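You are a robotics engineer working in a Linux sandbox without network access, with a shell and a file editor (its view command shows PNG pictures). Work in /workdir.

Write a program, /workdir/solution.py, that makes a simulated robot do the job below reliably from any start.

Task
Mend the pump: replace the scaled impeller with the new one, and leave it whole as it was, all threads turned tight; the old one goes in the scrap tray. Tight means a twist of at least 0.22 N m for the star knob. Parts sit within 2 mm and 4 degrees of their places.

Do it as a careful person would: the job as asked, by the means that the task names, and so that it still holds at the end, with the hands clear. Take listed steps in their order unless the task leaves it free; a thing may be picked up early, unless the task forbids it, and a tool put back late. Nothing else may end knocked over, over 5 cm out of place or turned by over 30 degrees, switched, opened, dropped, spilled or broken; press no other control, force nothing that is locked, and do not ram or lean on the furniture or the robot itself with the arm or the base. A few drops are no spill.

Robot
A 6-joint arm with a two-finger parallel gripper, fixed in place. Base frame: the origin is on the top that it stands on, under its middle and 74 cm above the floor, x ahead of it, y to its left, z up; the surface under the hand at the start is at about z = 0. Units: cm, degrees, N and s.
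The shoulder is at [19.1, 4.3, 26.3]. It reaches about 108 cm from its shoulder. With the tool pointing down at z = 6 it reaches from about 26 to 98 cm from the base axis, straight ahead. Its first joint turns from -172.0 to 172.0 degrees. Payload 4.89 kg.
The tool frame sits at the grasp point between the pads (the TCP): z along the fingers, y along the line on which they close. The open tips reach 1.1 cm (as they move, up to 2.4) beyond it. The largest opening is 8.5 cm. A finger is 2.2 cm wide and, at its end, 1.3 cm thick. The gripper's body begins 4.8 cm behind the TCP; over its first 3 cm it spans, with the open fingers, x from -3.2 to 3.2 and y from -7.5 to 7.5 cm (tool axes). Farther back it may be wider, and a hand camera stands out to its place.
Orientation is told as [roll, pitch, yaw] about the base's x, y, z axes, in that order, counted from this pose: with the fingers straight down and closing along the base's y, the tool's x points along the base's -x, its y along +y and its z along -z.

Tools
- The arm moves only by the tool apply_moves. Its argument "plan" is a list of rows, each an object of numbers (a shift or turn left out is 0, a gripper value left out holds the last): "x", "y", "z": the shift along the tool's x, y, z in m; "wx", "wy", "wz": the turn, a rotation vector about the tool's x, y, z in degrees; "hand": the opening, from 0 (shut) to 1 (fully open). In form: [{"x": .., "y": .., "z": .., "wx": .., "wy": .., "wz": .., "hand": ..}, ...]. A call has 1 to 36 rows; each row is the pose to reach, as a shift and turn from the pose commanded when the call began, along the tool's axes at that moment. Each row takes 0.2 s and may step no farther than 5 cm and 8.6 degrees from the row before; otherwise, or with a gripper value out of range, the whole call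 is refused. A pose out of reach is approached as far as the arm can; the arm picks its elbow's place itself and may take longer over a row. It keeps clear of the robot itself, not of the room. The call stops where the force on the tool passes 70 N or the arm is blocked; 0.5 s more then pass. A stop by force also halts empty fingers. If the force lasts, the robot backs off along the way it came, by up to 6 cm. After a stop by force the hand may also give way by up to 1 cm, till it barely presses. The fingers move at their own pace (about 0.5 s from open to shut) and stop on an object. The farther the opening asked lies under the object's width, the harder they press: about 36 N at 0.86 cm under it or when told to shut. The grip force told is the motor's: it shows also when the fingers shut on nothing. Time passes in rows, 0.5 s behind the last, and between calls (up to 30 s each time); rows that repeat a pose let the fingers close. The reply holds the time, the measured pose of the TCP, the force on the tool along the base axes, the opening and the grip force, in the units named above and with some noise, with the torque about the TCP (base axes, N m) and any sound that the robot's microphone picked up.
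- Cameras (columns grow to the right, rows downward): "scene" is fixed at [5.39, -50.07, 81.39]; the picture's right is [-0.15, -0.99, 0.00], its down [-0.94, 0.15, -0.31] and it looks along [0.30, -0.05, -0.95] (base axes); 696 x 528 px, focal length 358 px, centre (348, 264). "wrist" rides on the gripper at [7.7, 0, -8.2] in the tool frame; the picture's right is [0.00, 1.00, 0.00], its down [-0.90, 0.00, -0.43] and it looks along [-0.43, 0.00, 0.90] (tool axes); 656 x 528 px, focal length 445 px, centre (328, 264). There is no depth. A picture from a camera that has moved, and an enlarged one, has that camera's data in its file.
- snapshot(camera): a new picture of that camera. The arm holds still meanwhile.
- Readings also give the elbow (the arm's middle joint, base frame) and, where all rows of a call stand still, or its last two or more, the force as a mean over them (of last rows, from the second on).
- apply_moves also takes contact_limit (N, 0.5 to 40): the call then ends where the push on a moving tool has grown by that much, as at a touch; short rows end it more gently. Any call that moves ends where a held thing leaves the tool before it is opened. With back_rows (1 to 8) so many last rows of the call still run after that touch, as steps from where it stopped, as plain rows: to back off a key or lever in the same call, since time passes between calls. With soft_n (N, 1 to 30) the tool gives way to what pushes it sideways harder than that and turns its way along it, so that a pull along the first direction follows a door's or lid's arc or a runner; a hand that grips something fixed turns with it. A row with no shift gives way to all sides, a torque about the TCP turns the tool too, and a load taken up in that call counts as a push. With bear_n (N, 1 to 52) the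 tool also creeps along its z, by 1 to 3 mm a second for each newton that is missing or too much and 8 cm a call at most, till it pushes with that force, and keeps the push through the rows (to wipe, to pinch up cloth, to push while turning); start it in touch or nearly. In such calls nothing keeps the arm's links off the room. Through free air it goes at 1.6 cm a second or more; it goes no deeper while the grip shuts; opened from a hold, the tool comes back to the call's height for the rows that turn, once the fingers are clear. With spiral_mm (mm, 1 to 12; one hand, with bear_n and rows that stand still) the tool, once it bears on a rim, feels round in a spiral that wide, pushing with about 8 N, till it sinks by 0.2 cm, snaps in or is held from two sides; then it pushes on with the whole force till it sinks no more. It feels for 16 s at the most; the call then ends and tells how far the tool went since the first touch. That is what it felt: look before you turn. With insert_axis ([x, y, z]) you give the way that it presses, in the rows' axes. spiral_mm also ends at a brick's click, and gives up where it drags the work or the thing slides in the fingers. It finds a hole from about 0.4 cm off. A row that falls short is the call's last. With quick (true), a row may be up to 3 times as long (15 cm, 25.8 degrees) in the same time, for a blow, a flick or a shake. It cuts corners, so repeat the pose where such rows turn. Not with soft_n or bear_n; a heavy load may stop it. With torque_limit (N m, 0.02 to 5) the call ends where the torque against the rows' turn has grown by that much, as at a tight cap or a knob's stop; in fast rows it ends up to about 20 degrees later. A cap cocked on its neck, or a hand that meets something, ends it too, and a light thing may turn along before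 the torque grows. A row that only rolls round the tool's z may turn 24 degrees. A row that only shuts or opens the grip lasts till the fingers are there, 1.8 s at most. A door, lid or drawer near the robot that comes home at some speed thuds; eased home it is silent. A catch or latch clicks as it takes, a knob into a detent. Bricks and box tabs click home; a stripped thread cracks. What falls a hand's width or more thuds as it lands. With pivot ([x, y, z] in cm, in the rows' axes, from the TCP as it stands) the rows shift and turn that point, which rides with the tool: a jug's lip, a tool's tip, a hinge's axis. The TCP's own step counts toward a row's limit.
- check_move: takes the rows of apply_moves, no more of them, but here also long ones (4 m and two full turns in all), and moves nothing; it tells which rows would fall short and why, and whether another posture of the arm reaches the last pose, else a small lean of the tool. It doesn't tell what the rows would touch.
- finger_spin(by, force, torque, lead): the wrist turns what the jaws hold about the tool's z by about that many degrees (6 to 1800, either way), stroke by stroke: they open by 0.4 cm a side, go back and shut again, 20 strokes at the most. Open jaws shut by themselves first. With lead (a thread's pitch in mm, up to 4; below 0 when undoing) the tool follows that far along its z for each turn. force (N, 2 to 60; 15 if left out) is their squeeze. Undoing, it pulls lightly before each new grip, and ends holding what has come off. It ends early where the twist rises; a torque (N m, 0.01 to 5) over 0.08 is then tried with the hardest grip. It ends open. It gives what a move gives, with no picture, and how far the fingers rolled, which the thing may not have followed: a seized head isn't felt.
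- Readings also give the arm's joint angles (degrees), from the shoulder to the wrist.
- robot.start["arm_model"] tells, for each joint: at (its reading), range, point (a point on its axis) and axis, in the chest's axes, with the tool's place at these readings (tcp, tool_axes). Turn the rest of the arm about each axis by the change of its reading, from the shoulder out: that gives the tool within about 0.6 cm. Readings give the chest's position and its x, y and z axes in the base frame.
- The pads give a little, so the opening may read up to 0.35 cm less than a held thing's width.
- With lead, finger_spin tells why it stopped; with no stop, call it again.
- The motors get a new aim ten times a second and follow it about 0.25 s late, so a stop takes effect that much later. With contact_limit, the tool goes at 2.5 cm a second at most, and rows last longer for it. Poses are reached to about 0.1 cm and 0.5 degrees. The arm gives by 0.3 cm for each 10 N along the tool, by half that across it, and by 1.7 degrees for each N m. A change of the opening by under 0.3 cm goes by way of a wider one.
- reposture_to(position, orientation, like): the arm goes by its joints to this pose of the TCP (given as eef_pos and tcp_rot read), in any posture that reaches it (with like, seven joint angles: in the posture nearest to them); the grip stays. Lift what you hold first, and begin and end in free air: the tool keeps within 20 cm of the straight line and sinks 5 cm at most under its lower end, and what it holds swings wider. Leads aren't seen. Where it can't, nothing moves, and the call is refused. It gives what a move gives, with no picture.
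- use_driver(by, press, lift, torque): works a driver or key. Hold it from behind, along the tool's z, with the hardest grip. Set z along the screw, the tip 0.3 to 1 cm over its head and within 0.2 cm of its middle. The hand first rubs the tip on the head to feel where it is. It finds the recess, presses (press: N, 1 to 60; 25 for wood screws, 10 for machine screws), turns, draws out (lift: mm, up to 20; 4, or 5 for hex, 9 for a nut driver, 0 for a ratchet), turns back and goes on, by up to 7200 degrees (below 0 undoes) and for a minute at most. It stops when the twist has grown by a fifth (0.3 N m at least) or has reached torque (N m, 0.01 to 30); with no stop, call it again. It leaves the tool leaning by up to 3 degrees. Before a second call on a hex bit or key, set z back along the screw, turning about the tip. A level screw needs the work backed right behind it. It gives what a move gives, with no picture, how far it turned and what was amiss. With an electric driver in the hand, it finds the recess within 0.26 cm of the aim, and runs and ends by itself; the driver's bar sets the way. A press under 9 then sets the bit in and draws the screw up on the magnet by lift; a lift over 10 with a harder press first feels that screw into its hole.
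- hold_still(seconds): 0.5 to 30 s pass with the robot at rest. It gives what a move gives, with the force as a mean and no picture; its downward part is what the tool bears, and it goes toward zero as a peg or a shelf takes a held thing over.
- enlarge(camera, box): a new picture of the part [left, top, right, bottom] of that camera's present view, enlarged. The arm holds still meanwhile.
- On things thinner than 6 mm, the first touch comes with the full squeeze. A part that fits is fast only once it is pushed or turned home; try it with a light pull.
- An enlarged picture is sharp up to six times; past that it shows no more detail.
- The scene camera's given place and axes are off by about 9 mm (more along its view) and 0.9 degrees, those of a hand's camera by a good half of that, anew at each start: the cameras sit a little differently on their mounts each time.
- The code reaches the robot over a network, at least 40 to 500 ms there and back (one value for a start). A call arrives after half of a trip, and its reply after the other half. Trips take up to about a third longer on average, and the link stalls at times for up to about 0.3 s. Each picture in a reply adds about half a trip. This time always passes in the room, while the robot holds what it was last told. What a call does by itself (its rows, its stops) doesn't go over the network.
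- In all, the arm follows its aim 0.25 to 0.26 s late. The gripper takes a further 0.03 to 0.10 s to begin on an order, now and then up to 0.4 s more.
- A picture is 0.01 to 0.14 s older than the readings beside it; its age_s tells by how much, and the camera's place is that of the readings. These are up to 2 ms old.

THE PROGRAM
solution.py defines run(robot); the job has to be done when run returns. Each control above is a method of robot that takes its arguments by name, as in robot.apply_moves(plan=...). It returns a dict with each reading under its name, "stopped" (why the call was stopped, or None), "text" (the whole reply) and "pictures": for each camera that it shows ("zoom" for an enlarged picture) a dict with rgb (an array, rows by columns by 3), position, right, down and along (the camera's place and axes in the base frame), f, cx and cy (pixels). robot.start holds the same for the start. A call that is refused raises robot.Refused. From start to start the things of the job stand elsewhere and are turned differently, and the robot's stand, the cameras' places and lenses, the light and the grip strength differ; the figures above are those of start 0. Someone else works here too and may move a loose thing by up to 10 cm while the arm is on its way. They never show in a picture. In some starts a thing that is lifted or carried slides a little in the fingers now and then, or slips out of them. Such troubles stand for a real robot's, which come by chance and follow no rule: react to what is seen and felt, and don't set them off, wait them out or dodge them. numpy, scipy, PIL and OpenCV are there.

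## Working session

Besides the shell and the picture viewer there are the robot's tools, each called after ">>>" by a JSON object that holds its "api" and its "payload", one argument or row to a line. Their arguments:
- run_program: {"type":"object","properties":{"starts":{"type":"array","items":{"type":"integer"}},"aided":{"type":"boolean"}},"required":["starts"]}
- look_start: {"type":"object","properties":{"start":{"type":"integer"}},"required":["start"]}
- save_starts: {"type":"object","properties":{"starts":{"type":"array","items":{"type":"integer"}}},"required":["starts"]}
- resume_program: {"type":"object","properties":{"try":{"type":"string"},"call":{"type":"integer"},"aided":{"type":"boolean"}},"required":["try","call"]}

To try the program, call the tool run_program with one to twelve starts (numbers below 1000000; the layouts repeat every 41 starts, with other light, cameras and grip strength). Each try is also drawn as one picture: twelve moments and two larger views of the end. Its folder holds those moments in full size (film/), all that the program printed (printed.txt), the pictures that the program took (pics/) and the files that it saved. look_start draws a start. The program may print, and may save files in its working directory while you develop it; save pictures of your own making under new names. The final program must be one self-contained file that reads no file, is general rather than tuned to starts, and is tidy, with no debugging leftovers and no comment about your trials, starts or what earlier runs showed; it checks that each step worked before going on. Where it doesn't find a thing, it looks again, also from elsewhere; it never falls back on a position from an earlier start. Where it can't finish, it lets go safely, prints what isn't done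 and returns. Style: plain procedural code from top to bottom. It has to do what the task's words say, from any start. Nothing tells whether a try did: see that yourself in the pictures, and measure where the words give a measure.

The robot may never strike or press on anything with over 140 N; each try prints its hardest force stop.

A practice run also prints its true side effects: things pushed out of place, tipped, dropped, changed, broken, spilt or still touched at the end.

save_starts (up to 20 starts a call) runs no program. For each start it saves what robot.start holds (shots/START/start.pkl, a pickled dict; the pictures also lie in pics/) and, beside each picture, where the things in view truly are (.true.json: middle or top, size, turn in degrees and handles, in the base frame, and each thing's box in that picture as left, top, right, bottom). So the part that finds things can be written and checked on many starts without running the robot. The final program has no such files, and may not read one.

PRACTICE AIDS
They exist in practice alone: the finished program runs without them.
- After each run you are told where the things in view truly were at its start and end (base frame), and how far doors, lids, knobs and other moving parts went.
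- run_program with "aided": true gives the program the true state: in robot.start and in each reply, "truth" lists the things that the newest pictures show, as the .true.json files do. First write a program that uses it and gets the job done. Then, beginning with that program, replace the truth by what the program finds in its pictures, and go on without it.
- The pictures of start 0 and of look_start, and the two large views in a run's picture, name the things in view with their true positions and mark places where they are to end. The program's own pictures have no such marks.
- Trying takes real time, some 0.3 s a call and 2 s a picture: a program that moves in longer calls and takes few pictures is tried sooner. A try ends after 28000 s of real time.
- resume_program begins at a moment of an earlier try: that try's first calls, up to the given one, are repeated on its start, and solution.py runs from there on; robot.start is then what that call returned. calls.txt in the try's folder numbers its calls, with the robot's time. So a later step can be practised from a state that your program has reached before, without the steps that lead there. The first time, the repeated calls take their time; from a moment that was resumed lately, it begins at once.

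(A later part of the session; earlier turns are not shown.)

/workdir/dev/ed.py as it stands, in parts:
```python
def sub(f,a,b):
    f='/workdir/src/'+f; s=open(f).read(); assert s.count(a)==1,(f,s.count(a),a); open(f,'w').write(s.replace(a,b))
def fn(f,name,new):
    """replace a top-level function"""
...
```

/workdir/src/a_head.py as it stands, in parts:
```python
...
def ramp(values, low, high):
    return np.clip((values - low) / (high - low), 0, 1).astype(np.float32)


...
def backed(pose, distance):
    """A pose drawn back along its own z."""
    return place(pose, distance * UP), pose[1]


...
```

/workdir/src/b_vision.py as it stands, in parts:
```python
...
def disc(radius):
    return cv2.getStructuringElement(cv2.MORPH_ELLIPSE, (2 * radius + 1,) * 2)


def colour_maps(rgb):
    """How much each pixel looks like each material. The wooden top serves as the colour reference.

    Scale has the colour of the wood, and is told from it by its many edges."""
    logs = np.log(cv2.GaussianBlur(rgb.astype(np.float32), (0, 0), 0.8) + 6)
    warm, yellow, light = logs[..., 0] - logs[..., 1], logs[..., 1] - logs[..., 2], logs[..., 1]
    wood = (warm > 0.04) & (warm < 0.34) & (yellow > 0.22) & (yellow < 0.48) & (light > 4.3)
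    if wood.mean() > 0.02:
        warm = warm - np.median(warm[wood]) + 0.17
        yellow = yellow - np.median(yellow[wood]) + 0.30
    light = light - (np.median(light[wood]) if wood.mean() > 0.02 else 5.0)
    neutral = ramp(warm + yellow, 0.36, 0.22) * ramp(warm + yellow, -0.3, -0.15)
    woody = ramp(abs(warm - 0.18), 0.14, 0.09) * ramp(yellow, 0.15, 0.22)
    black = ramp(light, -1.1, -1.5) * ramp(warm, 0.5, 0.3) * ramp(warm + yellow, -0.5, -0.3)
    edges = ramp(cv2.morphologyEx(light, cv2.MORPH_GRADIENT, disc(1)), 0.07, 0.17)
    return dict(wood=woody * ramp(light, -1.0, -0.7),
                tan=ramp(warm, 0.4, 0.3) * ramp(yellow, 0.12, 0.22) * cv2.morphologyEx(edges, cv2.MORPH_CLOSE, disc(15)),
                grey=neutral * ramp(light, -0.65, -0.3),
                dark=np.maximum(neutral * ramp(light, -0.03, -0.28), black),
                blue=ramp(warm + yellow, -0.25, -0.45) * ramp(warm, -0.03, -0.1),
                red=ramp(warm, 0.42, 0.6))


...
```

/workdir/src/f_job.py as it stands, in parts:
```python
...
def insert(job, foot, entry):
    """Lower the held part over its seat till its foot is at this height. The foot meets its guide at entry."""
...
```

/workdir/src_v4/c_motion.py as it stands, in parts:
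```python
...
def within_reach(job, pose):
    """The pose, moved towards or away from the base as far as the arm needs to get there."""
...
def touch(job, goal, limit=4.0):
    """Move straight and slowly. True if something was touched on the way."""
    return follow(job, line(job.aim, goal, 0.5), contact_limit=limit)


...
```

```bash
cd /workdir; cat src/c_motion.py src/d_finding.py
```

```text
# ---------------------------------------------------------------- moving the arm

def take_reading(job, reply):
    job.reading = reply
    job.hand = (np.array(reply["eef_pos"], float),
                Rotation.from_euler("xyz", reply["tcp_rot"], degrees=True).as_matrix())
    return reply


def heading(job, point):
    """The first joint's angle when the wrist is over this point."""
    x, y = point[:2] - job.base
    return np.degrees(np.arctan2(y, x) - np.arcsin(min(1.0, WRIST_OFFSET / np.hypot(x, y))))


def wrist_angle(job, pose):
    return wrap(heading(job, place(pose, HAND_LENGTH * UP)) - yaw_of(pose[1]))


def arm_points(job, pose):
    """For a pose of the hand: points along the middle of the arm, from the forearm's end to the elbow and the hand."""
    wrist = place(pose, HAND_LENGTH * UP)
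    side = yawed(heading(job, wrist))[:, 1]
    knuckle = wrist - WRIST_LENGTH * unit(np.cross(side, pose[1][:, 2]))
    arm_end = knuckle - WRIST_OFFSET * side
    span = job.shoulder - arm_end
    elbow = arm_end + (span + unit(np.cross(side, span)) * np.sqrt(max(0, ARM_LENGTH ** 2 - span @ span))) / 2
    return np.vstack([np.linspace(arm_end, elbow, 9), np.linspace(arm_end - 4 * side, knuckle, 4),
                      np.linspace(knuckle, wrist, 3)])


def within_reach(job, pose):
    """The pose, moved towards or away from the base as far as the arm needs to get there."""
    x, y, z = place(pose, HAND_LENGTH * UP) - at_height(job.base, HAND_LENGTH)
    nearest = 24 + 17 * ramp(np.degrees(np.arctan2(y, x)), 45, 58) * ramp(z, 5, 28)
    span = arm_points(job, pose)[0] - job.shoulder
    spare = np.sqrt(max(0, ARM_LENGTH ** 2 - span[2] ** 2)) - np.hypot(*span[:2])
    return pose[0] + unit(np.array([x, y, 0])) * np.clip(0, nearest - np.hypot(x, y), spare), pose[1]


def hand_points(width, opening):
    """Points on the fingers, the gripper's body and the camera, in the hand's frame."""
    tip, inner = -tip_reach(width), min(opening, WIDEST) / 2
    sides = np.array([[-1], [1]])
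    return np.vstack([box_corners((-1.1, 0, 1.1), (sides * [inner, inner + 1.3]).ravel(), tip + np.arange(4)),
                      box_corners((-2.2, 2.2), (sides * [inner, inner + 3.8]).ravel(), (tip + 4.2,)),
                      box_corners((-4, 0, 4), (-inner - 4.2, -3, 0, 3, inner + 4.2), (4.4,)),
                      box_corners((-10.8, -8.5, -6, 7.2), (-3, 0, 3), (6.6,)),
                      rim(14, 5.5, count=8), rim(20, 7, count=8)])


def standing_things(job):
    return [thing for thing in job.things if thing is not job.held and not thing.lost]


def gaps_of(job, pose, hull):
    """How far the points of a hull on the hand, and those of the arm, stay from the table and all that is on it."""
    points = np.vstack([place(pose, hull), arm_points(job, pose)])
    bulks = job.fixtures + [(thing.shape["bulk"], thing.pose) for thing in standing_things(job)]
    gaps = np.minimum.reduce([points[:, 2]] + [distance_to(bulk, where, points) for bulk, where in bulks])
    return gaps - ARM_RADIUS * (np.arange(len(points)) >= len(hull))


def send(job, poses, opening=None, **options):
    """Move the hand through poses in one call and keep track of the commanded pose. True if it fell short."""
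    rows = []
    for pose in poses:
        shift, rotation = compose(inverse(job.aim), pose)
        values = np.r_[TOOL_AXES @ shift / 100, TOOL_AXES @ turn_of(rotation)]
        rows.append(dict(zip(("x", "y", "z", "wx", "wy", "wz"), values.tolist())))
        if opening is not None:
            rows[-1]["hand"] = float(np.clip(opening / WIDEST, 0, 1))
    reply = take_reading(job, job.robot.apply_moves(plan=rows, **options))
    goal, stopped = poses[-1], reply["stopped"] or ""
    miss, twist = job.hand[0] - goal[0], turn_of(job.hand[1] @ goal[1].T)
    astray = np.linalg.norm(miss) > 0.5 or np.linalg.norm(twist) > 2
    job.aim = job.hand if stopped or astray else (goal[0] + miss / 3, turn(twist / 3) @ goal[1])
    if job.held and ("left the tool" in stopped or reply["grip_width"] < job.width - 0.8):
        thing, job.held = job.held, None
        thing.pose, thing.lost = compose(job.hand, job.grasp), True
        set_fingers(job, job.width + 1)
        raise RuntimeError(f"the {thing.shape['name']} has slipped out of the fingers")
    return bool(stopped) or astray and "out of reach" in reply["text"]


def follow(job, poses, **options):
    """Move along a path of any length. True if it fell short."""
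    return any(send(job, poses[first:first + 30], **options) for first in range(0, len(poses), 30))


def line(start, goal, step=4.0):
    """Even steps from one pose to another."""
    shift, twist = goal[0] - start[0], turn_of(goal[1] @ start[1].T)
    count = int(max(np.linalg.norm(shift) / step, np.linalg.norm(twist) / 7.5)) + 1
    return [(start[0] + shift * k / count, turn(twist * k / count) @ start[1]) for k in range(1, count + 1)]


def sweep(job, start, goal):
    """Eased steps round the front of the base, with the wrist staying between its stops."""
    ends = []
    for position, rotation in (start, goal):
        x, y = position[:2] - job.base
        ends.append(np.r_[np.hypot(x, y), np.arctan2(y, x), position[2], wrist_angle(job, (position, rotation)),
                          turn_of(rotation @ yawed(-yaw_of(rotation)))])

    def pose_at(share):
        radius, bearing, z, wrist, *lean = ends[0] + share * (ends[1] - ends[0])
        position = np.r_[job.base + radius * np.array([np.cos(bearing), np.sin(bearing)]), z]
        position, leaning = within_reach(job, (position, turn(lean)))
        return position, leaning @ yawed(heading(job, position + HAND_LENGTH * leaning[:, 2]) - wrist)

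    rough = [pose_at(share) for share in np.linspace(0, 1, 61)]
    fastest = max(max(np.linalg.norm(b[0] - a[0]) / 4.0, angle_between(a[1], b[1]) / 7.5)
                  for a, b in zip(rough, rough[1:]))
    shares = np.linspace(0, 1, int(60 * 1.5 * fastest) + 2)[1:]
    return [pose_at(share) for share in shares ** 2 * (3 - 2 * shares)]


def glide(job, goal, **options):
    """Move straight through free air."""
    if follow(job, line(job.aim, goal), **options):
        raise RuntimeError("the arm was stopped on its way")


def touch(job, goal, limit=4.0):
    """Move straight and slowly. True if something was touched on the way."""
    return follow(job, line(job.aim, goal, 0.5), contact_limit=limit)


def settle(job, goal):
    """Bring the measured position of the hand onto the goal, against the play in the joints."""
    for tolerance in (0, 0.04, 0.05, 0.06, 0.08):
        if apart(job.hand[0], goal[0]) < tolerance:
            return
        if tolerance:
            job.aim = (job.hand[0], goal[1])
        glide(job, goal)


def travel(job, goal, opening=None):
    """Rise till the arm, the hand and its load pass over everything, go across, and end over the goal or at it."""
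    hull = hand_points(0, WIDEST)
    if job.held:
        hull = np.vstack([hull, place(job.grasp, job.held.shape["solids"][:, :, ::6]).reshape(-1, 3)])
    top = max([STUD_TOP] + [place(thing.pose, thing.shape["solids"])[..., 2].max() for thing in standing_things(job)])
    hang = -min((hull @ rotation[2]).min() for rotation in (job.aim[1], LEVEL, goal[1]))
    routes = []
    for extra in range(0, 21, 4):
        height = max(top + hang + 2.2, goal[0][2]) + extra
        start = within_reach(job, (at_height(job.aim[0], max(height, job.aim[0][2])), job.aim[1]))
        across = sweep(job, start, (at_height(goal[0], height), goal[1]))
        crowding = max(0, 1 - min(gaps_of(job, pose, hull).min() for pose in across))
        routes.append((crowding + extra / 20, [job.aim] + line(job.aim, start, 2.5) + across))
        if not crowding:
            break
    path = min(routes, key=lambda route: route[0])[1]
    if follow(job, path[1:], opening=opening):
        reached = np.argmin([np.linalg.norm(position - job.hand[0]) + angle_between(rotation, job.hand[1])
                             for position, rotation in path])
        follow(job, line(job.aim, path[max(0, reached - 3)], 2.0))
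        raise RuntimeError("the arm was stopped on its way")


def back_off(job, distance=4.5):
    glide(job, within_reach(job, backed(job.aim, distance)))


def set_fingers(job, opening):
    send(job, [job.aim], opening)
    return job.reading["grip_width"]


def hand_for(job, angles):
    """The hand's pose for these joint angles."""
    model = job.robot.start["arm_model"]
    position, rotation = np.array(model["tcp"]), np.array(model["tool_axes"]).T
    for point, axis, change in reversed(list(zip(model["point"], model["axis"], angles - np.array(model["at"])))):
        swing = turn(change * np.array(axis))
        position, rotation = point + swing @ (position - point), swing @ rotation
    chest = (np.array(job.reading["chest position"]), np.array(job.reading["chest axes"]).T)
    return compose(chest, (position, rotation @ TOOL_AXES))


def take_working_posture(job):
    """If the arm leans backwards over its base, swing it clear of the camera's pole and bring it over the top."""
    for _ in range(3):
        if abs(wrap(job.reading["joint angles"][0] - heading(job, job.hand[0]))) < 30:
            return
        swing = yawed(-35 * np.sign(job.hand[0][1]))
        travel(job, (at_height(job.base, 50) + swing @ at_height(job.hand[0][:2] - job.base, 0), swing @ job.hand[1]))
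        for first in job.reading["joint angles"][0] * np.array([0.7, 0.5, 0.3, 0.9]):
            like = np.array([first, -5, 0, 80, 75, 90, first])
            position, rotation = hand_for(job, like)
            orientation = Rotation.from_matrix(rotation).as_euler("xyz", degrees=True)
            try:
                take_reading(job, job.robot.reposture_to(position=position.tolist(), orientation=orientation.tolist(),
                                                         like=like.tolist()))
            except job.robot.Refused:
                continue
            job.aim = job.hand
            return
    raise RuntimeError("the arm could not be brought into its working posture")


# ---------------------------------------------------------------- finding things

def look(job, past_load=True):
    """A view from the hand's camera. What the hand holds is left out of it, unless that is to be looked at."""
    view = view_of(job.robot.snapshot(camera="wrist")["pictures"]["wrist"], job.mount, job.reading["grip_width"])
    if job.held and past_load:
        for slid in (0, -1.5):
            for solid in place(compose(view["hand"], raised(job.grasp, slid)), job.held.shape["solids"]):
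                hide(view, solid)
    return view


def overhead(job, point, height, wrist=None):
    """The hand pointing down over a point, with the wrist at this angle or as it is."""
    wrist = np.clip(wrist_angle(job, job.aim), -WRIST_RANGE, WRIST_RANGE) if wrist is None else wrist
    return at_height(point, height), yawed(heading(job, point) - wrist)


def judge_pump(view, guess):
    """How well the pump fits near a guess, and the cover's pose there."""
    pose = search_pump(view, guess[0], 4, 0.3)[0][1]
    return np.mean(pump_marks(view, pose)[0]), pose


def pump_in_scene(job):
    view = view_of(job.robot.snapshot(camera="scene")["pictures"]["scene"])
    rows, columns = view["clear"].shape
    results = []
    for _, guess in search_pump(view, at_height(job.base + [25, 0], 0), 95, 0.7, count=3):
        pixels = project(view, guess[0] + box_corners((-14, 14), (-14, 14), (2,)))
        box = np.clip(np.r_[pixels.min(0), pixels.max(0)], 0, [columns, rows] * 2).astype(int)
        if min(box[2:] - box[:2]) > 30:
            zoom = job.robot.enlarge(camera="scene", box=box.tolist())["pictures"]["zoom"]
            results.append(judge_pump(view_of(zoom), guess))
    return best_of(results)


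def find_pump(job):
    """A rough pose of the cover on the pump, from the scene camera or else from the hand's."""
    quality, pose = pump_in_scene(job)
    for bearing in np.radians([0, -35, -70, -105, 35, 70]):
        if quality > PUMP_MATCH:
            break
        travel(job, overhead(job, job.base + 45 * np.array([np.cos(bearing), np.sin(bearing)]), 50, 0))
        view = look(job)
        quality, pose = best_of([judge_pump(view, guess) for _, guess in search_pump(view, job.hand[0], 55, 0.6, 3)]
                                + [pump_in_scene(job)])
    if quality <= PUMP_MATCH:
        raise RuntimeError("the pump was not found")
    return pose


def measure_pump(job, views, guess):
    """Solve for the pump's pose and for how the hand's camera sits on its mount, from views all round."""
    marks = np.array([[0, 0, PUMP_TOP]] + [[x, 0, KNOB_SEAT + KNOB["height"]] for x in (-STUD_X, STUD_X)])
    sightings = []
    for view in views:
        position, rotation = search_pump(view, guess[0], 5, 0.3)[0][1]
        yaw = yaw_of(guess[1]) + wrap(yaw_of(rotation) - yaw_of(guess[1]), 180)
        sightings += [(view["picture"], mark, project(view, top)) for mark, quality, top
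                      in zip(marks, *pump_marks(view, (position, yawed(yaw)))) if quality > 0.45]

    def pump(values):
        return at_height(values[6:8], 0), yawed(values[8])

    def misses(values):
        return np.concatenate([project(camera_of(picture, values[:6]), place(pump(values), mark)) - pixel
                               for picture, mark, pixel in sightings] + [values[:6]])

    solution = least_squares(misses, np.r_[job.mount, guess[0][:2], yaw_of(guess[1])], loss="soft_l1", f_scale=0.5)
    if len(sightings) < 2 * len(views) or np.median(abs(solution.fun)) > 0.8:
        raise RuntimeError("the pump could not be measured")
    job.mount, job.pump = solution.x[:6], pump(solution.x)


def survey(job):
    """Look at the pump and the table round it from above."""
    guess = find_pump(job)
    views = []
    for wrist, height, side in ((-135, 40, 5), (-45, 40, -5), (45, 40, 5), (135, 40, -5), (90, 25, 0), (-90, 25, 0)):
        position, rotation = overhead(job, guess[0], height, wrist)
        travel(job, (position + side * rotation[:, 1], rotation), WIDEST)
        views.append(look(job))
    measure_pump(job, views, guess)
    views = [view_of(view["picture"], job.mount, WIDEST) for view in views[:4]]
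    job.grid = level_grid(job.pump[0], 60, 1.0)
    wood, seen = np.sum([plan_of(view, view["wood"], job.grid, 0)[:2] for view in views], axis=0)
    nearest_seen = tuple(distance_transform_edt(seen < 0.5, return_distances=False, return_indices=True))
    job.table = cv2.medianBlur((wood > 0.45 * seen)[nearest_seen].astype(np.uint8), 3) > 0
    job.table |= apart(job.grid, job.pump[0]) < 13
    job.off_table = distance_transform_edt(~job.table).astype(np.float32)
    score, leaflet = search_leaflet(views, job.grid)
    job.fixtures = [(PUMP_BULK + OUTLET_BULK, job.pump), (STAND_BULK, (np.zeros(3), LEVEL))]
    if score > PART_MATCH:
        job.fixtures.append((LEAFLET_BULK + WALL_BULK, leaflet))
    job.things = job.knobs + [job.cover, job.old, job.new, job.tray]
    for thing in job.things:
        thing.pose = job.pump if thing.lost else seat_of(job, thing)
    for thing in (job.tray, job.new):
        quality, pose = best_of(result for view in views for result in sightings(job, view, thing, 45, upright=True))
        if quality > PART_MATCH:
            thing.pose, thing.lost = pose, False
        else:
            find(job, thing)
        job.table |= apart(job.grid, thing.pose[0]) < thing.shape["radius"] + 3
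        job.off_table = distance_transform_edt(~job.table).astype(np.float32)


def seat_of(job, thing):
    return compose(job.pump, (thing.seat, LEVEL))


def could_be(job, view, thing, point):
    """Whether the thing's middle could be seen at this point: over a support, and not in or behind something known."""
    others = [other for other in standing_things(job) if other is not thing]
    bulks = [(other.shape["bulk"], other.pose) for other in others]
    below, sight = np.linspace(point, point - 4 * UP, 9), np.linspace(point, view["origin"], 100)
    if point[2] < PUMP_DECK - 3:
        supported = sample(job.off_table, (point - job.grid[0, 0])[None, :2])[0] < thing.shape["radius"]
    else:
        supported = any(distance_to(bulk, pose, below).min() < 0.7 for bulk, pose in bulks + [(PUMP_BULK, job.pump)])
    hidden = (sample(view["clear"], project(view, point[None]))[0] < 0.5
              or any(distance_to(bulk, pose, sight).min() < -0.3 for bulk, pose in bulks + job.fixtures)
              or any(np.linalg.norm(middle(other.shape, other.pose) - point) < 2.4 for other in others
                     if other.shape is thing.shape))
    return supported and (thing is job.tray or not hidden)


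def sightings(job, view, thing, radius, upright=False):
    """The (quality, pose) of all that may be this thing, on the table near its last place or on top of the pump."""
    shape, last, found = thing.shape, middle(thing.shape, thing.pose), []
    levels = [(at_height(last, 0.1), radius, (0,) if upright else shape["rests"], 1.0 if shape is COVER else 0.2)]
    if not upright and thing is not job.tray and apart(last, job.pump[0]) < radius + PUMP_RADIUS:
        tilts = shape["rests"] + (() if shape["repeat"] else (25, 45, 95))
        heights = (PUMP_DECK, PUMP_TOP - 1) if shape is KNOB else (COVER_SEAT if shape is COVER else PUMP_FLOOR,)
        levels += [(at_height(job.pump[0], z), 7.5, tilts, 1.0) for z in heights]
        seats = [raised(seat_of(job, thing), height) for height in (0, 0.6)]
        found += [refitted(view, shape, seat, 0.3, 0.4) for seat in seats
                  if could_be(job, view, thing, middle(shape, seat) + UP)]
    for centre, reach, tilts, lift in levels:
        patches = [patch for patch in search_patches(view, shape, tilts, centre, reach)
                   if could_be(job, view, thing, patch + shape["height"] / 2 * UP)]
        for patch in patches[:3]:
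            if best_of(found)[0] < SURE_MATCH:
                found += [(quality, pose) for quality, pose in fit_patch(view, shape, tilts, patch, lift)
                          if could_be(job, view, thing, middle(shape, pose))]
    return sorted((result for result in found if result[0] > PART_MATCH), key=lambda result: -result[0])


def refitted(view, shape, pose, slack, lift):
    """The (quality, pose) of a shape close to a known pose; the quality is 0 if something else is there."""
    askew = 2 < tilt_of(pose[1]) < 178
    quality, found = fit_resting(view, shape, pose, slack, lift, 4 if askew else 0.1)
    near = abs(found[0][2] - pose[0][2]) < 0.9 and contrast_of(view, shape, found)[0] > 0.35
    return quality * near, found


def spot(job, view, thing, radius):
    """Note the pose of a thing if this view shows it near its last place, and give the quality. Else it is lost."""
    quality, pose = (0, None) if thing.lost else refitted(view, thing.shape, thing.pose, 1.0, 0.2)
    if quality < SURE_MATCH:
        other = best_of(sightings(job, view, thing, radius))
        if quality <= PART_MATCH or other[0] > quality + 0.15:
            quality, pose = other
    thing.lost = pose is None
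    if not thing.lost:
        thing.pose = pose
    return quality


def handy(job, points):
    """Whether the hand can work freely at these places of the table."""
    bearing = np.degrees(np.arctan2(points[..., 1] - job.base[1], points[..., 0] - job.base[0]))
    radius = apart(points, job.base)
    return (radius > 34 + 9 * ramp(bearing, 40, 55)) & (radius < 85) & (bearing > -92) & (bearing < 110)


def look_closely(job, thing):
    """Look at the place where a thing is thought to be, with the camera clear of the pump. Gives the quality."""
    point = middle(thing.shape, thing.pose)
    height = point[2] + 8 + 2 * thing.shape["radius"]
    poses = [overhead(job, point, height, wrist) for wrist in range(-150, 151, 30)]
    scores = [min(apart(place(pose, CAMERA_AT), job.pump[0]), apart(point, job.pump[0]) + 2)
              - angle_between(pose[1], job.aim[1]) / 100 for pose in poses]
    travel(job, poses[np.argmax(scores)], None if job.held else WIDEST)
    return spot(job, look(job), thing, 5)


def find(job, thing):
    """If a thing is lost, look for it round its last place and then round the pump, and check each sighting closely."""
    if not thing.lost:
        return
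    last, checked = thing.pose, []
    ring = [job.pump[0] + yawed(angle) @ [22, 0, 0] for angle in range(0, 360, 60)]
    for point, height, wrist in ([(last[0], 32, None), (last[0], 40, -90), (last[0], 40, 90)]
                                 + [(point, 40, wrist) for point in ring if handy(job, point) for wrist in (-90, 90)]):
        travel(job, overhead(job, point, height, wrist), None if job.held else WIDEST)
        thing.pose = (point, LEVEL)
        for _, pose in sightings(job, look(job), thing, height):
            if all(np.linalg.norm(pose[0] - other[0]) > 3 for _, other in checked):
                thing.pose = pose
                checked.append((look_closely(job, thing), thing.pose))
                if checked[-1][0] > GOOD_MATCH:
                    return
                thing.lost = True
    quality, pose = best_of(checked)
    thing.pose, thing.lost = (pose, False) if quality else (last, True)
    if thing.lost:
        raise RuntimeError(f"the {thing.shape['name']} was not found")


# ---------------------------------------------------------------- room to work in

def strain(job, pose, width, opening):
    """How awkward a pose of the hand is, and the way to it: crowded, leaning, hard to reach, or tried in vain."""
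    hull, wrist = hand_points(width, opening), wrist_angle(job, pose)
    cost = (tilt_of(pose[1]) / 50) ** 2 + abs(wrist - wrist_angle(job, job.aim)) / 1000
    cost += ramp(abs(wrist), 120, WRIST_RANGE) / 2 + 1000 * (abs(wrist) > WRIST_RANGE)
    for weight, near in ((1, pose), (0.25, backed(pose, APPROACH))):
        gaps = gaps_of(job, near, hull)
        cost += weight * (3 * np.maximum(0, 0.15 - gaps).sum() + np.maximum(0, 2 - gaps).sum() / 100
                          + 5 * apart(within_reach(job, near)[0], near[0]))
    return cost + sum(np.linalg.norm(tried[0] - pose[0]) < 2 and angle_between(tried[1], pose[1]) < 25
                      for tried in job.tried)


def holding_at(job, pose):
    """The pose of the hand that brings the held thing to this pose."""
    return compose(pose, inverse(job.grasp))


def strain_holding(job, pose):
    return strain(job, holding_at(job, pose), job.width, job.width + 1.6)


def placing(job, point, step=15):
    """The (ease, pose) in which the held thing is best put down at a point: as upright as the hand can lean."""
    slant, axis = tilt_of(job.grasp[1]), unit(np.cross(job.grasp[1][:, 2], UP))
    rotations = [yawed(yaw) @ turn(share * min(slant, MOST_LEAN) * axis) @ job.grasp[1]
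                 for share in ((1, 0.8, 0.5, 0) if slant > 10 else (1,)) for yaw in range(0, 360, step)]
    poses = [resting(job.held.shape, rotation, point) for rotation in rotations]
    return best_of((-strain_holding(job, pose) - tilt_of(pose[1]) / 8, pose) for pose in poses)


def parking_place(job, thing):
    """A bare place on the table, near the pump, with room for the thing and the arm. The cover has first choice."""
    shape, from_pump = thing.shape, apart(job.grid, job.pump[0])
    taken = [(middle(other.shape, other.pose), other.shape["radius"])
             for other in standing_things(job) if other is not thing]
    taken.append((job.pump[0], PUMP_RADIUS + 1.5))
    if shape is KNOB and min(job.cover.pose[0][2], job.old.pose[0][2]) > IMPELLER_SEAT - 1:
        taken.append((parking_place(job, job.cover), COVER["radius"]))
    from_edge = distance_transform_edt(np.pad(job.table, 1))[1:-1, 1:-1]
    room = np.minimum.reduce([from_edge] + [apart(job.grid, point) - radius for point, radius in taken])
    scores = np.minimum(room, max(4.0, shape["radius"]) + 3) + np.minimum(from_edge, 15) / 4 - from_pump / 12
    scores[~handy(job, job.grid) | (room < shape["radius"])] = -9
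    places = []
    for score, (point, _) in peaks(scores[None], [LEVEL], job.grid, 0, 40, 3):
        if score > -9:
            from_above = [overhead(job, point, shape["hold"], wrist) for wrist in (-90, 0, 90)]
            score -= 3 * min(strain(job, pose, shape["width"], shape["width"] + 2.2) for pose in from_above)
            if thing is job.held and tilt_of(job.grasp[1]) > 20:
                score += 2 * placing(job, point, 45)[0]
            places.append((score, point))
    if not places:
        raise RuntimeError(f"there is no room to put the {shape['name']} down")
    return best_of(places)[1]


def is_bare(job, view, point, radius):
    """Whether the view shows nothing but table round this point. What else it shows there is noted."""
    wood, seen, _ = plan_of(view, view["wood"], job.grid, 0)
    taken = cv2.medianBlur((seen - wood > 0.5).astype(np.uint8), 3) > 0
    job.table &= ~(taken & (apart(job.grid, point) < radius))
    return not taken[apart(job.grid, point) < radius].any()
```

```bash
cd /workdir; cat src/e_handling.py
```

```text
# ---------------------------------------------------------------- picking up and putting down

def grasps(thing):
    """The ways to hold a thing as it lies: a standing knob by its flats, a standing cover along its ears."""
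    shape, (position, rotation) = thing.shape, thing.pose
    tilt, spins = tilt_of(rotation), range(shape["repeat"] // 2, 360, shape["repeat"] or 15)
    if 30 < tilt < 150:
        rotation = yawed(np.degrees(np.arctan2(rotation[1, 2], rotation[0, 2]))) @ turn([0, tilt, 0])
    if 30 < tilt < 150 or shape is COVER and tilt > 10:
        spins = range(0, 360, 30)
    ways = [((shape["hold"] * UP, LEVEL), shape["width"], 0)]
    ways += [(backed((height * UP, turn([0, slant, 0])), depth), width, slant)
             for height, depth, width, slants in shape["grips"] for slant in slants]
    found = [SimpleNamespace(hand=compose((position, rotation @ yawed(spin)), hand), width=width, slant=slant)
             for spin in spins for hand, width, slant in ways]
    return [grasp for grasp in found if tilt_of(grasp.hand[1]) < MOST_LEAN]


def choose_grasp(job, thing):
    """The grasp with the least strain and slant."""
    options = grasps(thing)
    if not options:
        raise RuntimeError(f"the {thing.shape['name']} cannot be held as it lies")
    return min(options, key=lambda grasp: strain(job, grasp.hand, grasp.width, grasp.width + 2.2)
               + abs(grasp.slant) / 35 + 0.7 * (grasp.slant != 0))


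def same_grasp(thing, grasp):
    """The grasp that is nearest to an earlier one, for the pose that the thing is now known to have."""
    return min(grasps(thing), key=lambda other: (other.width != grasp.width, angle_between(other.hand[1], grasp.hand[1])
                                                 + abs(other.slant - grasp.slant)), default=grasp)


def refit(job, thing, slack=0.7, lift=0.1):
    """Measure a thing again, close to where it is thought to be. If it is not there, it counts as lost."""
    quality, pose = refitted(look(job), thing.shape, thing.pose, slack, lift)
    thing.lost = quality < PART_MATCH
    if not thing.lost:
        thing.pose = pose
    return not thing.lost


def reach_round(job, thing):
    """Bring the open fingers round a thing, looking at it on the way. Gives the grasp, or None if that failed."""
    grasp = choose_grasp(job, thing)
    job.tried.append(grasp.hand)
    travel(job, backed(grasp.hand, APPROACH), grasp.width + 2.2)
    for distance in (APPROACH, 4, 0):
        goal = within_reach(job, backed(grasp.hand, distance))
        blocked = touch(job, goal, 5) and (distance > 0 or np.linalg.norm(job.hand[0] - goal[0]) > 0.8)
        seen = not blocked and (spot(job, look(job), thing, 14) if distance == APPROACH else refit(job, thing))
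        planned, grasp = grasp, same_grasp(thing, grasp)
        if not seen or np.linalg.norm(grasp.hand[0] - planned.hand[0]) > (2 if distance else 0.8):
            back_off(job, APPROACH - distance + blocked)
            return None
    if touch(job, grasp.hand, 5):
        back_off(job, 0.3)
    return grasp


def check_grip(job):
    """Measure how the held thing sits in the hand; it may have slid or tipped between the pads. True if it was seen."""
    shape, view = job.held.shape, look(job, past_load=False)
    view.update(origin=place(inverse(view["hand"]), view["origin"]), axes=view["axes"] @ view["hand"][1])
    spin = 10 if shape["repeat"] and tilt_of(job.grasp[1]) < 10 else 0.1
    freedom = (0.5, 0.15, 0.5, 1, 6, spin)
    quality, grasp = best_of(fit(view, shape, (job.grasp[0], job.grasp[1] @ yawed(angle)), freedom)
                             for angle in ((0, 30) if shape is KNOB else (0,)))
    if quality < 0.62:
        quality, grasp = best_of([(quality, grasp)] + [
            fit(view, shape, nudged(job.grasp, shape, np.array([x, 0, z, 0, tip, 0])), freedom, (14, 9, 6, 4, 2, 2))
            for x in (-0.6, 0, 0.6) for z in (0, -0.7, -1.4, -2.1) for tip in (-12, 0, 12)])
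    if quality < PART_MATCH:
        return False
    if tilt_of(grasp[1].T @ job.grasp[1]) < 1.5:
        untipped = job.grasp[1] @ yawed(yaw_of(job.grasp[1].T @ grasp[1]))
        grasp = fit(view, shape, (grasp[0], untipped), (0.5, 0.15, 0.5, 0.02, 0.02, spin), (5, 3, 2))[1]
    job.grasp = grasp
    return True


def take_hold(job, thing, width):
    """Shut the fingers on the thing that they are round."""
    job.width = set_fingers(job, 0)
    if abs(job.width - width) > 0.45:
        thing.lost = True
        set_fingers(job, max(width, job.width) + 1.6)
        back_off(job)
        raise RuntimeError(f"the fingers did not get hold of the {thing.shape['name']}")
    job.held, job.grasp = thing, compose(inverse(job.hand), thing.pose)


def draw_up(job):
    """Lift the held thing a little. If it sticks or stays behind, it is set back."""
    thing, start, grasp = job.held, job.aim, job.grasp
    stuck = touch(job, raised(start, 2.5), 15)
    seen = check_grip(job)
    if stuck or np.linalg.norm(job.grasp[0] - grasp[0]) > 0.8 or not seen and tilt_of(grasp[1]) < 10:
        touch(job, start)
        let_go(job)
        thing.lost = True
        raise RuntimeError(f"the {thing.shape['name']} does not come up with the fingers")
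    outward = at_height(middle(thing.shape, thing.pose) - job.pump[0], 0)
    shortfall = PUMP_RADIUS + min(thing.shape["radius"], 5) - np.linalg.norm(outward)
    if shortfall > 0 and lowest(thing.shape, thing.pose) < 3:
        touch(job, (job.aim[0] + 2 * UP + shortfall * unit(outward), job.aim[1]))


def take(job, thing):
    """Take a loose thing in the best way that it allows, wherever it is by now."""
    for _ in range(6):
        find(job, thing)
        grasp = reach_round(job, thing)
        if grasp:
            take_hold(job, thing, grasp.width)
            draw_up(job)
            job.tried.clear()
            return
    raise RuntimeError(f"the {thing.shape['name']} could not be picked up")


def let_go(job):
    """Open the fingers a little and draw them back, clear of the thing."""
    thing, job.held = job.held, None
    if thing:
        position, rotation = compose(job.hand, job.grasp)
        thing.pose = (position, yawed(yaw_of(rotation)) if tilt_of(rotation) < 5 else rotation)
    set_fingers(job, job.reading["grip_width"] + 1.6)
    back_off(job, 4.5 + tilt_of(job.aim[1]) / 10)


def carry_over(job, point):
    """Carry the held thing over a point. Gives the pose that it is to take there."""
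    goal = placing(job, point)[1]
    job.tried.append(holding_at(job, goal))
    travel(job, holding_at(job, goal))
    return goal


def set_down(job, goal):
    """Lower the held thing to its goal and let go of it. False if it came to rest on something else."""
    thing, floor = job.held, lowest(job.held.shape, goal)
    glide(job, holding_at(job, raised(goal, 9.0)))
    if not touch(job, holding_at(job, raised(goal, -1.0))):
        return False
    if lowest(thing.shape, compose(job.hand, job.grasp)) - floor > 0.5:
        check_grip(job)
    if lowest(thing.shape, compose(job.hand, job.grasp)) - floor > 0.8:
        return False
    let_go(job)
    job.tried.clear()
    spot(job, look(job), thing, 8)
    return True


def park(job):
    """Put the held thing on a bare place of the table."""
    thing = job.held
    for _ in range(6):
        point = parking_place(job, thing)
        goal = carry_over(job, point)
        if is_bare(job, look(job), point, max(3.0, thing.shape["radius"] - 1)):
            if set_down(job, goal):
                return
            job.table &= apart(job.grid, point) > 3
    raise RuntimeError(f"the {thing.shape['name']} could not be put down")


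def pick_up(job, thing):
    """Take a loose thing by its top. If it lies on its side or in a tight place, stand it up in the open first."""
    for _ in range(6):
        take(job, thing)
        if tilt_of(job.grasp[1]) < (6 if thing.shape is KNOB else 20):
            return
        park(job)
    raise RuntimeError(f"the {thing.shape['name']} could not be stood up")
```

```bash
cd /workdir; cat src/f_job.py; cat dev/build.sh; cat dev/ed.py
```

```text
# ---------------------------------------------------------------- work on the pump

def height_on_seat(job, part):
    """How far above its seat a part is; infinite if it is not straight over it."""
    position, rotation = compose(inverse(seat_of(job, part)), part.pose)
    turned = part.shape is COVER and abs(wrap(yaw_of(rotation), 180)) > 4
    return np.inf if part.lost or turned or np.hypot(*position[:2]) > 0.4 or tilt_of(rotation) > 4 else position[2]


def in_tray(job, part):
    x, y, _ = place(inverse(job.tray.pose), middle(part.shape, part.pose))
    inside = abs(x) < TRAY_INSIDE[0] - 1 and abs(y) < TRAY_INSIDE[1] - 1
    return inside and not part.lost and lowest(part.shape, part.pose) < 1.2


def put_aside(job, part):
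    """Stand a loose part on the table, clear of the pump."""
    for _ in range(6):
        if not job.held:
            find(job, part)
            upright = tilt_of(part.pose[1]) < 5 and part.pose[0][2] < 0.8
            if upright and apart(part.pose[0], job.pump[0]) > PUMP_RADIUS + 2 and not in_tray(job, part):
                return
            take(job, part)
        park(job)
    raise RuntimeError(f"the {part.shape['name']} could not be put aside")


def spin(job, by, **options):
    """Turn a knob by strokes of the fingers. Gives why that ended early, or an empty text."""
    reply = take_reading(job, job.robot.finger_spin(by=by, force=30, lead=PITCH if by > 0 else -PITCH, **options))
    job.aim = job.hand
    return reply["stopped"] or ""


def measure_knob(job, knob):
    if not refit(job, knob, 0.1, 0.4) or height_on_seat(job, knob) > 1.3:
        knob.lost = True
        back_off(job)
        raise RuntimeError("a star knob is not on its stud")


def centre_on_knob(job, knob):
    """Measure how high a knob is on its stud, and set the open fingers straight round it again."""
    measure_knob(job, knob)
    glide(job, (knob.pose[0] + KNOB["hold"] * UP, yawed(yaw_of(job.hand[1]))))


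def across_studs(job, position):
    """The hand at a position, turned so that its fingers close across the line of the studs."""
    return min(((position, job.pump[1] @ yawed(angle)) for angle in (0, 180)),
               key=lambda pose: strain(job, pose, KNOB["width"], KNOB["width"] + 1.6))


def reach_knob(job, knob):
    over = SimpleNamespace(hand=across_studs(job, knob.pose[0] + KNOB["hold"] * UP), width=KNOB["width"], slant=0)
    travel(job, over.hand, KNOB["width"] + 1.6)
    measure_knob(job, knob)
    if touch(job, same_grasp(knob, over).hand, 5):
        raise RuntimeError("a star knob could not be reached")
    centre_on_knob(job, knob)


def unscrew(job, knob):
    find(job, knob)
    if height_on_seat(job, knob) < 1.3:
        reach_knob(job, knob)
        for calls_left in range(8, -1, -1):
            if "come off" in spin(job, -1800):
                break
            centre_on_knob(job, knob)
            if not calls_left:
                raise RuntimeError("a star knob does not come off")
        knob.pose = (job.hand[0] - KNOB["hold"] * UP, job.hand[1] @ yawed(30))
        take_hold(job, knob, KNOB["width"])
        draw_up(job)
    put_aside(job, knob)


def scrap(job, old):
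    for _ in range(6):
        if not job.held:
            find(job, old)
            if in_tray(job, old):
                return
            take(job, old)
        point = at_height(job.tray.pose[0], TRAY_FLOOR)
        goal = carry_over(job, point)
        seen = spot(job, look(job), job.tray, 14)
        find(job, job.tray)
        if apart(point, job.tray.pose[0]) < 1.5:
            set_down(job, goal if seen else carry_over(job, point))
    raise RuntimeError("the scaled impeller could not be put in the tray")


def foot_height(job):
    return compose(job.hand, job.grasp)[0][2]


def insert(job, foot, entry):
    """Lower the held part over its seat till its foot is at this height. The foot meets its guide at entry."""
    part = job.held
    position = at_height(seat_of(job, part)[0], foot)
    if part.shape is COVER:
        goal = min(((position, job.pump[1] @ yawed(angle)) for angle in (0, 180)),
                   key=lambda pose: strain_holding(job, pose))
    else:
        goal = (position, yawed(yaw_of(across_studs(job, position + part.shape["hold"] * UP)[1] @ job.grasp[1])))
    above = holding_at(job, raised(goal, entry - foot + 0.3))
    travel(job, above)
    if touch(job, above) and not (check_grip(job) and foot_height(job) < entry + 0.4):
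        raise RuntimeError(f"something is in the way of the {part.shape['name']}")
    settle(job, holding_at(job, raised(goal, entry - foot + 0.3)))
    for push in (4, 12):
        touch(job, raised(job.aim, foot - foot_height(job) - 0.8), push)
        if foot_height(job) < foot + 0.2 or check_grip(job) and foot_height(job) < foot + 0.2:
            return
    send(job, [job.aim] * 3, bear_n=10, spiral_mm=4, insert_axis=(TOOL_AXES @ -job.aim[1][2]).tolist())
    job.aim = job.hand
    if foot_height(job) > foot + 0.2:
        raise RuntimeError(f"the {part.shape['name']} does not go into its place")


def fit_part(job, part):
    """Put the new impeller on its shaft, or the cover on its studs."""
    find(job, part)
    if height_on_seat(job, part) > 0.3:
        pick_up(job, part)
        insert(job, part.seat[2], part.entry)
        let_go(job)
        spot(job, look(job), part, 8)
    if height_on_seat(job, part) > 0.3:
        raise RuntimeError(f"the {part.shape['name']} does not sit in its place")


def screw_on(job, knob):
    """Turn a knob down until, twice in a row, it sits on the cover and takes the full torque."""
    find(job, knob)
    if height_on_seat(job, knob) < 1.3:
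        reach_knob(job, knob)
    else:
        pick_up(job, knob)
        insert(job, THREAD_START, knob.entry)
        knob.pose, job.held = (compose(job.hand, job.grasp)[0], LEVEL), None
    was_tight = False
    for _ in range(8):
        tight = "torque" in spin(job, 1800, torque=TIGHT)
        centre_on_knob(job, knob)
        if tight and height_on_seat(job, knob) > 0.2:
            break
        if tight and was_tight:
            let_go(job)
            return
        was_tight = tight
    let_go(job)
    unscrew(job, knob)
    raise RuntimeError("a star knob does not go down on its thread")


def inspect(job, old):
    """See that the pump is whole, and that the scaled impeller lies in the tray."""
    travel(job, overhead(job, job.pump[0], 25), WIDEST)
    view = look(job)
    for part in job.knobs + [job.cover]:
        if not spot(job, view, part, 8) or height_on_seat(job, part) > 0.4:
            raise RuntimeError(f"the {part.shape['name']} is not in its place")
        hide(view, place(part.pose, part.shape["solids"]))
    for thing in (job.tray, old):
        look_closely(job, thing)
        find(job, thing)
    scrap(job, old)


# ---------------------------------------------------------------- the job

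def new_job(robot):
    job = SimpleNamespace(robot=robot, mount=np.zeros(6), held=None, things=[], fixtures=[], tried=[])
    take_reading(job, robot.start)
    job.aim = job.hand
    job.base = np.array(robot.start["chest position"][:2]) + robot.start["arm_model"]["point"][0][:2]
    job.shoulder = at_height(job.base, robot.start["chest position"][2])
    job.knobs = [SimpleNamespace(shape=KNOB, seat=np.array([x, 0, KNOB_SEAT]), entry=STUD_TOP, lost=False)
                 for x in (-STUD_X, STUD_X)]
    job.cover = SimpleNamespace(shape=COVER, seat=COVER_SEAT * UP, entry=STUD_TOP - 0.7, lost=False)
    job.old = SimpleNamespace(shape=SCALED, seat=IMPELLER_SEAT * UP, lost=False)
    job.new = SimpleNamespace(shape=IMPELLER, seat=IMPELLER_SEAT * UP, entry=STUD_TOP - 1.5, lost=True)
    job.tray = SimpleNamespace(shape=TRAY, lost=True)
    return job


def prepare(job, _):
    take_working_posture(job)
    survey(job)


def carry_out(job, step, thing):
    """Do a step. After a mishap, put down what is held and take the step up again from how things are."""
    for tries_left in range(5, -1, -1):
        try:
            if job.held:
                touch(job, raised(job.aim, 2.5), 20)
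                park(job)
            return step(job, thing)
        except (RuntimeError, job.robot.Refused):
            if not tries_left:
                raise


def leave_off(job):
    """Put down what is still held, on a bare place or else right below, and lift the open hand clear."""
    with suppress(RuntimeError, job.robot.Refused):
        if job.held:
            park(job)
    with suppress(RuntimeError, job.robot.Refused):
        if job.held:
            touch(job, raised(job.aim, -job.aim[0][2]))
            let_go(job)
        travel(job, (at_height(job.aim[0], 35), yawed(yaw_of(job.aim[1]))), WIDEST)


def run(robot):
    job = new_job(robot)
    steps = [("find the pump and its parts", prepare, None),
             ("take off the first knob", unscrew, job.knobs[0]),
             ("take off the second knob", unscrew, job.knobs[1]),
             ("take off the cover", put_aside, job.cover),
             ("put the scaled impeller in the tray", scrap, job.old),
             ("fit the new impeller", fit_part, job.new),
             ("put the cover back", fit_part, job.cover),
             ("tighten the first knob", screw_on, job.knobs[0]),
             ("tighten the second knob", screw_on, job.knobs[1]),
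             ("see that all is in its place", inspect, job.old)]
    for index, (_, step, thing) in enumerate(steps):
        try:
            carry_out(job, step, thing)
        except (RuntimeError, robot.Refused) as error:
            if step is scrap and job.old.lost:
                continue
            print(f"Stopped, because {error}. Not done: {'; '.join(words for words, _, _ in steps[index:])}.")
            break
    else:
        print("The pump is mended.")
    leave_off(job)
#!/bin/bash
cd /workdir
if [ "$1" = final ]; then cat src/*.py > solution.py; else cat src/*.py $1 dev/trace.py > solution.py; fi
python -m pyflakes solution.py 2>/dev/null || python -c "import ast;ast.parse(open('/workdir/solution.py').read())"
def sub(f,a,b):
    f='/workdir/src/'+f; s=open(f).read(); assert s.count(a)==1,(f,s.count(a),a); open(f,'w').write(s.replace(a,b))
def fn(f,name,new):
    """replace a top-level function"""
    import re
    f='/workdir/src/'+f; s=open(f).read()
    m=re.search(r'^def %s\(.*?(?=^\n\n(?:def |# -)|\Z)'%name,s,re.S|re.M); assert m,name
    s=s[:m.start()]+(new.strip('\n')+'\n' if new.strip() else '')+s[m.end():]
    if not new.strip(): s=s.replace('\n\n\n\n\n','\n\n\n')
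    open(f,'w').write(s)
```

```bash
cd /workdir; cp -r src src_v5; cat > /tmp/e1.py <<'EOF'
import sys; sys.path.insert(0,'dev')
from ed import *
fn('c_motion.py','back_off','''
def back_off(job, distance=4.5):
    """Draw the hand back along its fingers. A first stop may be no more than the end of a push."""
    goal = within_reach(job, backed(job.aim, distance))
    if touch(job, goal, 10) and touch(job, goal, 10):
        raise RuntimeError("the hand could not be drawn back")
''')
sub('b_vision.py','''    edges = ramp(cv2.morphologyEx(light, cv2.MORPH_GRADIENT, disc(1)), 0.07, 0.17)
''','''    edges = ramp(cv2.morphologyEx(light, cv2.MORPH_GRADIENT, disc(1)), 0.07, 0.17)
    rough = cv2.morphologyEx(edges, cv2.MORPH_CLOSE, disc(15))
''')
sub('b_vision.py','''* cv2.morphologyEx(edges, cv2.MORPH_CLOSE, disc(15)),''','''* rough,''')
EOF
python /tmp/e1.py; awk 'length>120 {print FILENAME": "FNR}' src/*.py; cat dev/c4.py; cat dev/c2.py; cat dev/lib.py
```

```text
import os; os.environ['OMP_NUM_THREADS']='1'; os.environ['OPENBLAS_NUM_THREADS']='1'
import sys; sys.path.insert(0,'/workdir/dev')
import lib
from lib import *
import time
from multiprocessing import Pool
cv2.setNumThreads(1)
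cases=pickle.load(open('/tmp/scaled2.pkl','rb'))
V=[(['tan','dark'],0),(['tan'],0),(['tan'],1)]
_sp=lib.search_postures
def one(c):
    run,k,t=c; job,view=state(run,k); part=job.old; shape=part.shape; out=[]
    for v in V:
        shape['colours']=v[0]; lib.search_postures=lambda a,b,c,d,e: _sp(a,b,c,d,e or v[1])
        part.pose=(at_height(t['centre'],0)+[2,1,0],LEVEL); part.lost=True
        job.pump=(job.pump[0]+[500,0,0],job.pump[1])
        R=sightings(job,view,part,14)
        if not R: out.append((0,9,99)); continue
        q,po=R[0]; out.append((q,np.linalg.norm(middle(shape,po)-t['centre']),tilt_of(po[1])-t['tilt']))
    return out
if __name__=='__main__':
    with Pool(2) as p: res=p.map(one,cases,1)
    ok=np.array([[e<1.2 and abs(dt)<10 for q,e,dt in r] for r in res])
    for (run,k,t),r,o in zip(cases,res,ok):
        if not o.all(): print(run[2:],k,t['tilt'],' | '.join('%.2f%s'%(q,'+' if g else '-') for (q,e,dt),g in zip(r,o)))
    print(ok.sum(0),len(ok))
import os; os.environ['OMP_NUM_THREADS']='1'; os.environ['OPENBLAS_NUM_THREADS']='1'
import sys; sys.path.insert(0,'/workdir/dev')
from lib import *
import re,time,ast
from multiprocessing import Pool
cv2.setNumThreads(1)
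cases=[]
for d in sorted(glob.glob('/workdir/runs/028_*')):
    L=open(d+'/log.txt').read().split('\n')
    for i,l in enumerate(L):
        if l.startswith('CASE {'):
            t=ast.literal_eval(l[5:]); ks=[]
            for m in L[i+1:]:
                if 'take_hold' in m or 'take ' in m: break
                g=re.search(r'snaps wrist w(\d+)',m)
                if g: ks.append(int(g[1]))
            if t["centre"][2]>10 and "sca" in t["name"]: cases+=[(os.path.basename(d),k,t) for k in ks[:3]]
def one(c):
    run,k,t=c; job,view=state(run,k); part=job.new if 'new' in t['name'] else job.old; shape=part.shape
    part.pose=(at_height(t['centre'],9),LEVEL); part.lost=True
    if sample(view['clear'],project(view,np.array([t['centre']])))[0]<0.5: return None
    t0=time.time(); R=sightings(job,view,part,8)
    if not R: return (run,k,t,0,9,99,0,time.time()-t0)
    q,po=R[0]; rival=max([r[0] for r in R if r[1][1][:,2]@po[1][:,2]<0.9],default=0)
    return (run,k,t,q,np.linalg.norm(middle(shape,po)-t['centre']),tilt_of(po[1])-t['tilt'],rival,time.time()-t0)
if __name__=='__main__':
    with Pool(2) as p: res=[r for r in p.map(one,cases,1) if r]
    good=0
    for run,k,t,q,e,dt,rival,s in res:
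        ok=e<1.5 and abs(dt)<10; good+=ok
        if not ok or '-v' in sys.argv: print(run[4:],k,t['name'][:3],t['tilt'],'q%.2f e%.1f dt%.0f rival%.2f %.0fs'%(q,e,dt,rival,s),'' if ok else 'BAD')
    print(good,len(res),'mean s %.1f'%np.mean([r[-1] for r in res]))
import sys; sys.path.insert(0,'/workdir/dev')
from util import *
for _f in sorted(glob.glob('/workdir/src/*.py')): exec(compile(open(_f).read(),_f,'exec'))
np.set_printoptions(precision=2,suppress=True,linewidth=200)
def draw(view,items,crop=None,scale=1):
    im=view['picture']['rgb'].copy(); im=(im*(0.6+0.4*view['clear'][...,None])).astype(np.uint8)
    im=cv2.resize(im,None,fx=scale,fy=scale,interpolation=cv2.INTER_CUBIC); us=[]
    for shape,pose in items:
        P,n=outline(view,shape,pose); u=(project(view,place(pose,P))+0.5)*scale-0.5; us.append(u)
        for q in u: cv2.circle(im,tuple(np.round(q).astype(int)),1 if scale>1 else 0,(0,255,0),-1)
    if crop:
        u=np.vstack(us); c=(u.min(0)+u.max(0))/2 if len(u) else np.array([300,300]); im=cv2.getRectSubPix(im,(crop,crop),(float(round(c[0])),float(round(c[1]))))
    return im
import gzip
def state(run,k):
    """job and view at wrist snapshot k of a traced run"""
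    d=pickle.load(gzip.open(f'/workdir/runs/{run}/st/{k}.pkl')); job=SimpleNamespace(**d)
    if hasattr(job,'pump'): job.grid=level_grid(job.pump[0],60,1.0)
    names={s['name']:s for s in (KNOB,COVER,IMPELLER,SCALED,TRAY)}
    for t in job.knobs+[job.cover,job.old,job.new,job.tray]: t.shape=names[t.shape['name']]
    fs=[f for f in sorted(glob.glob(f'/workdir/runs/{run}/pics/*wrist.png'),key=lambda f:int(os.path.basename(f).split('_')[0]))]
    pic=load(fs[k]); job.robot=SimpleNamespace(snapshot=lambda camera:{'pictures':{'wrist':pic}})
    return job,look(job)
```

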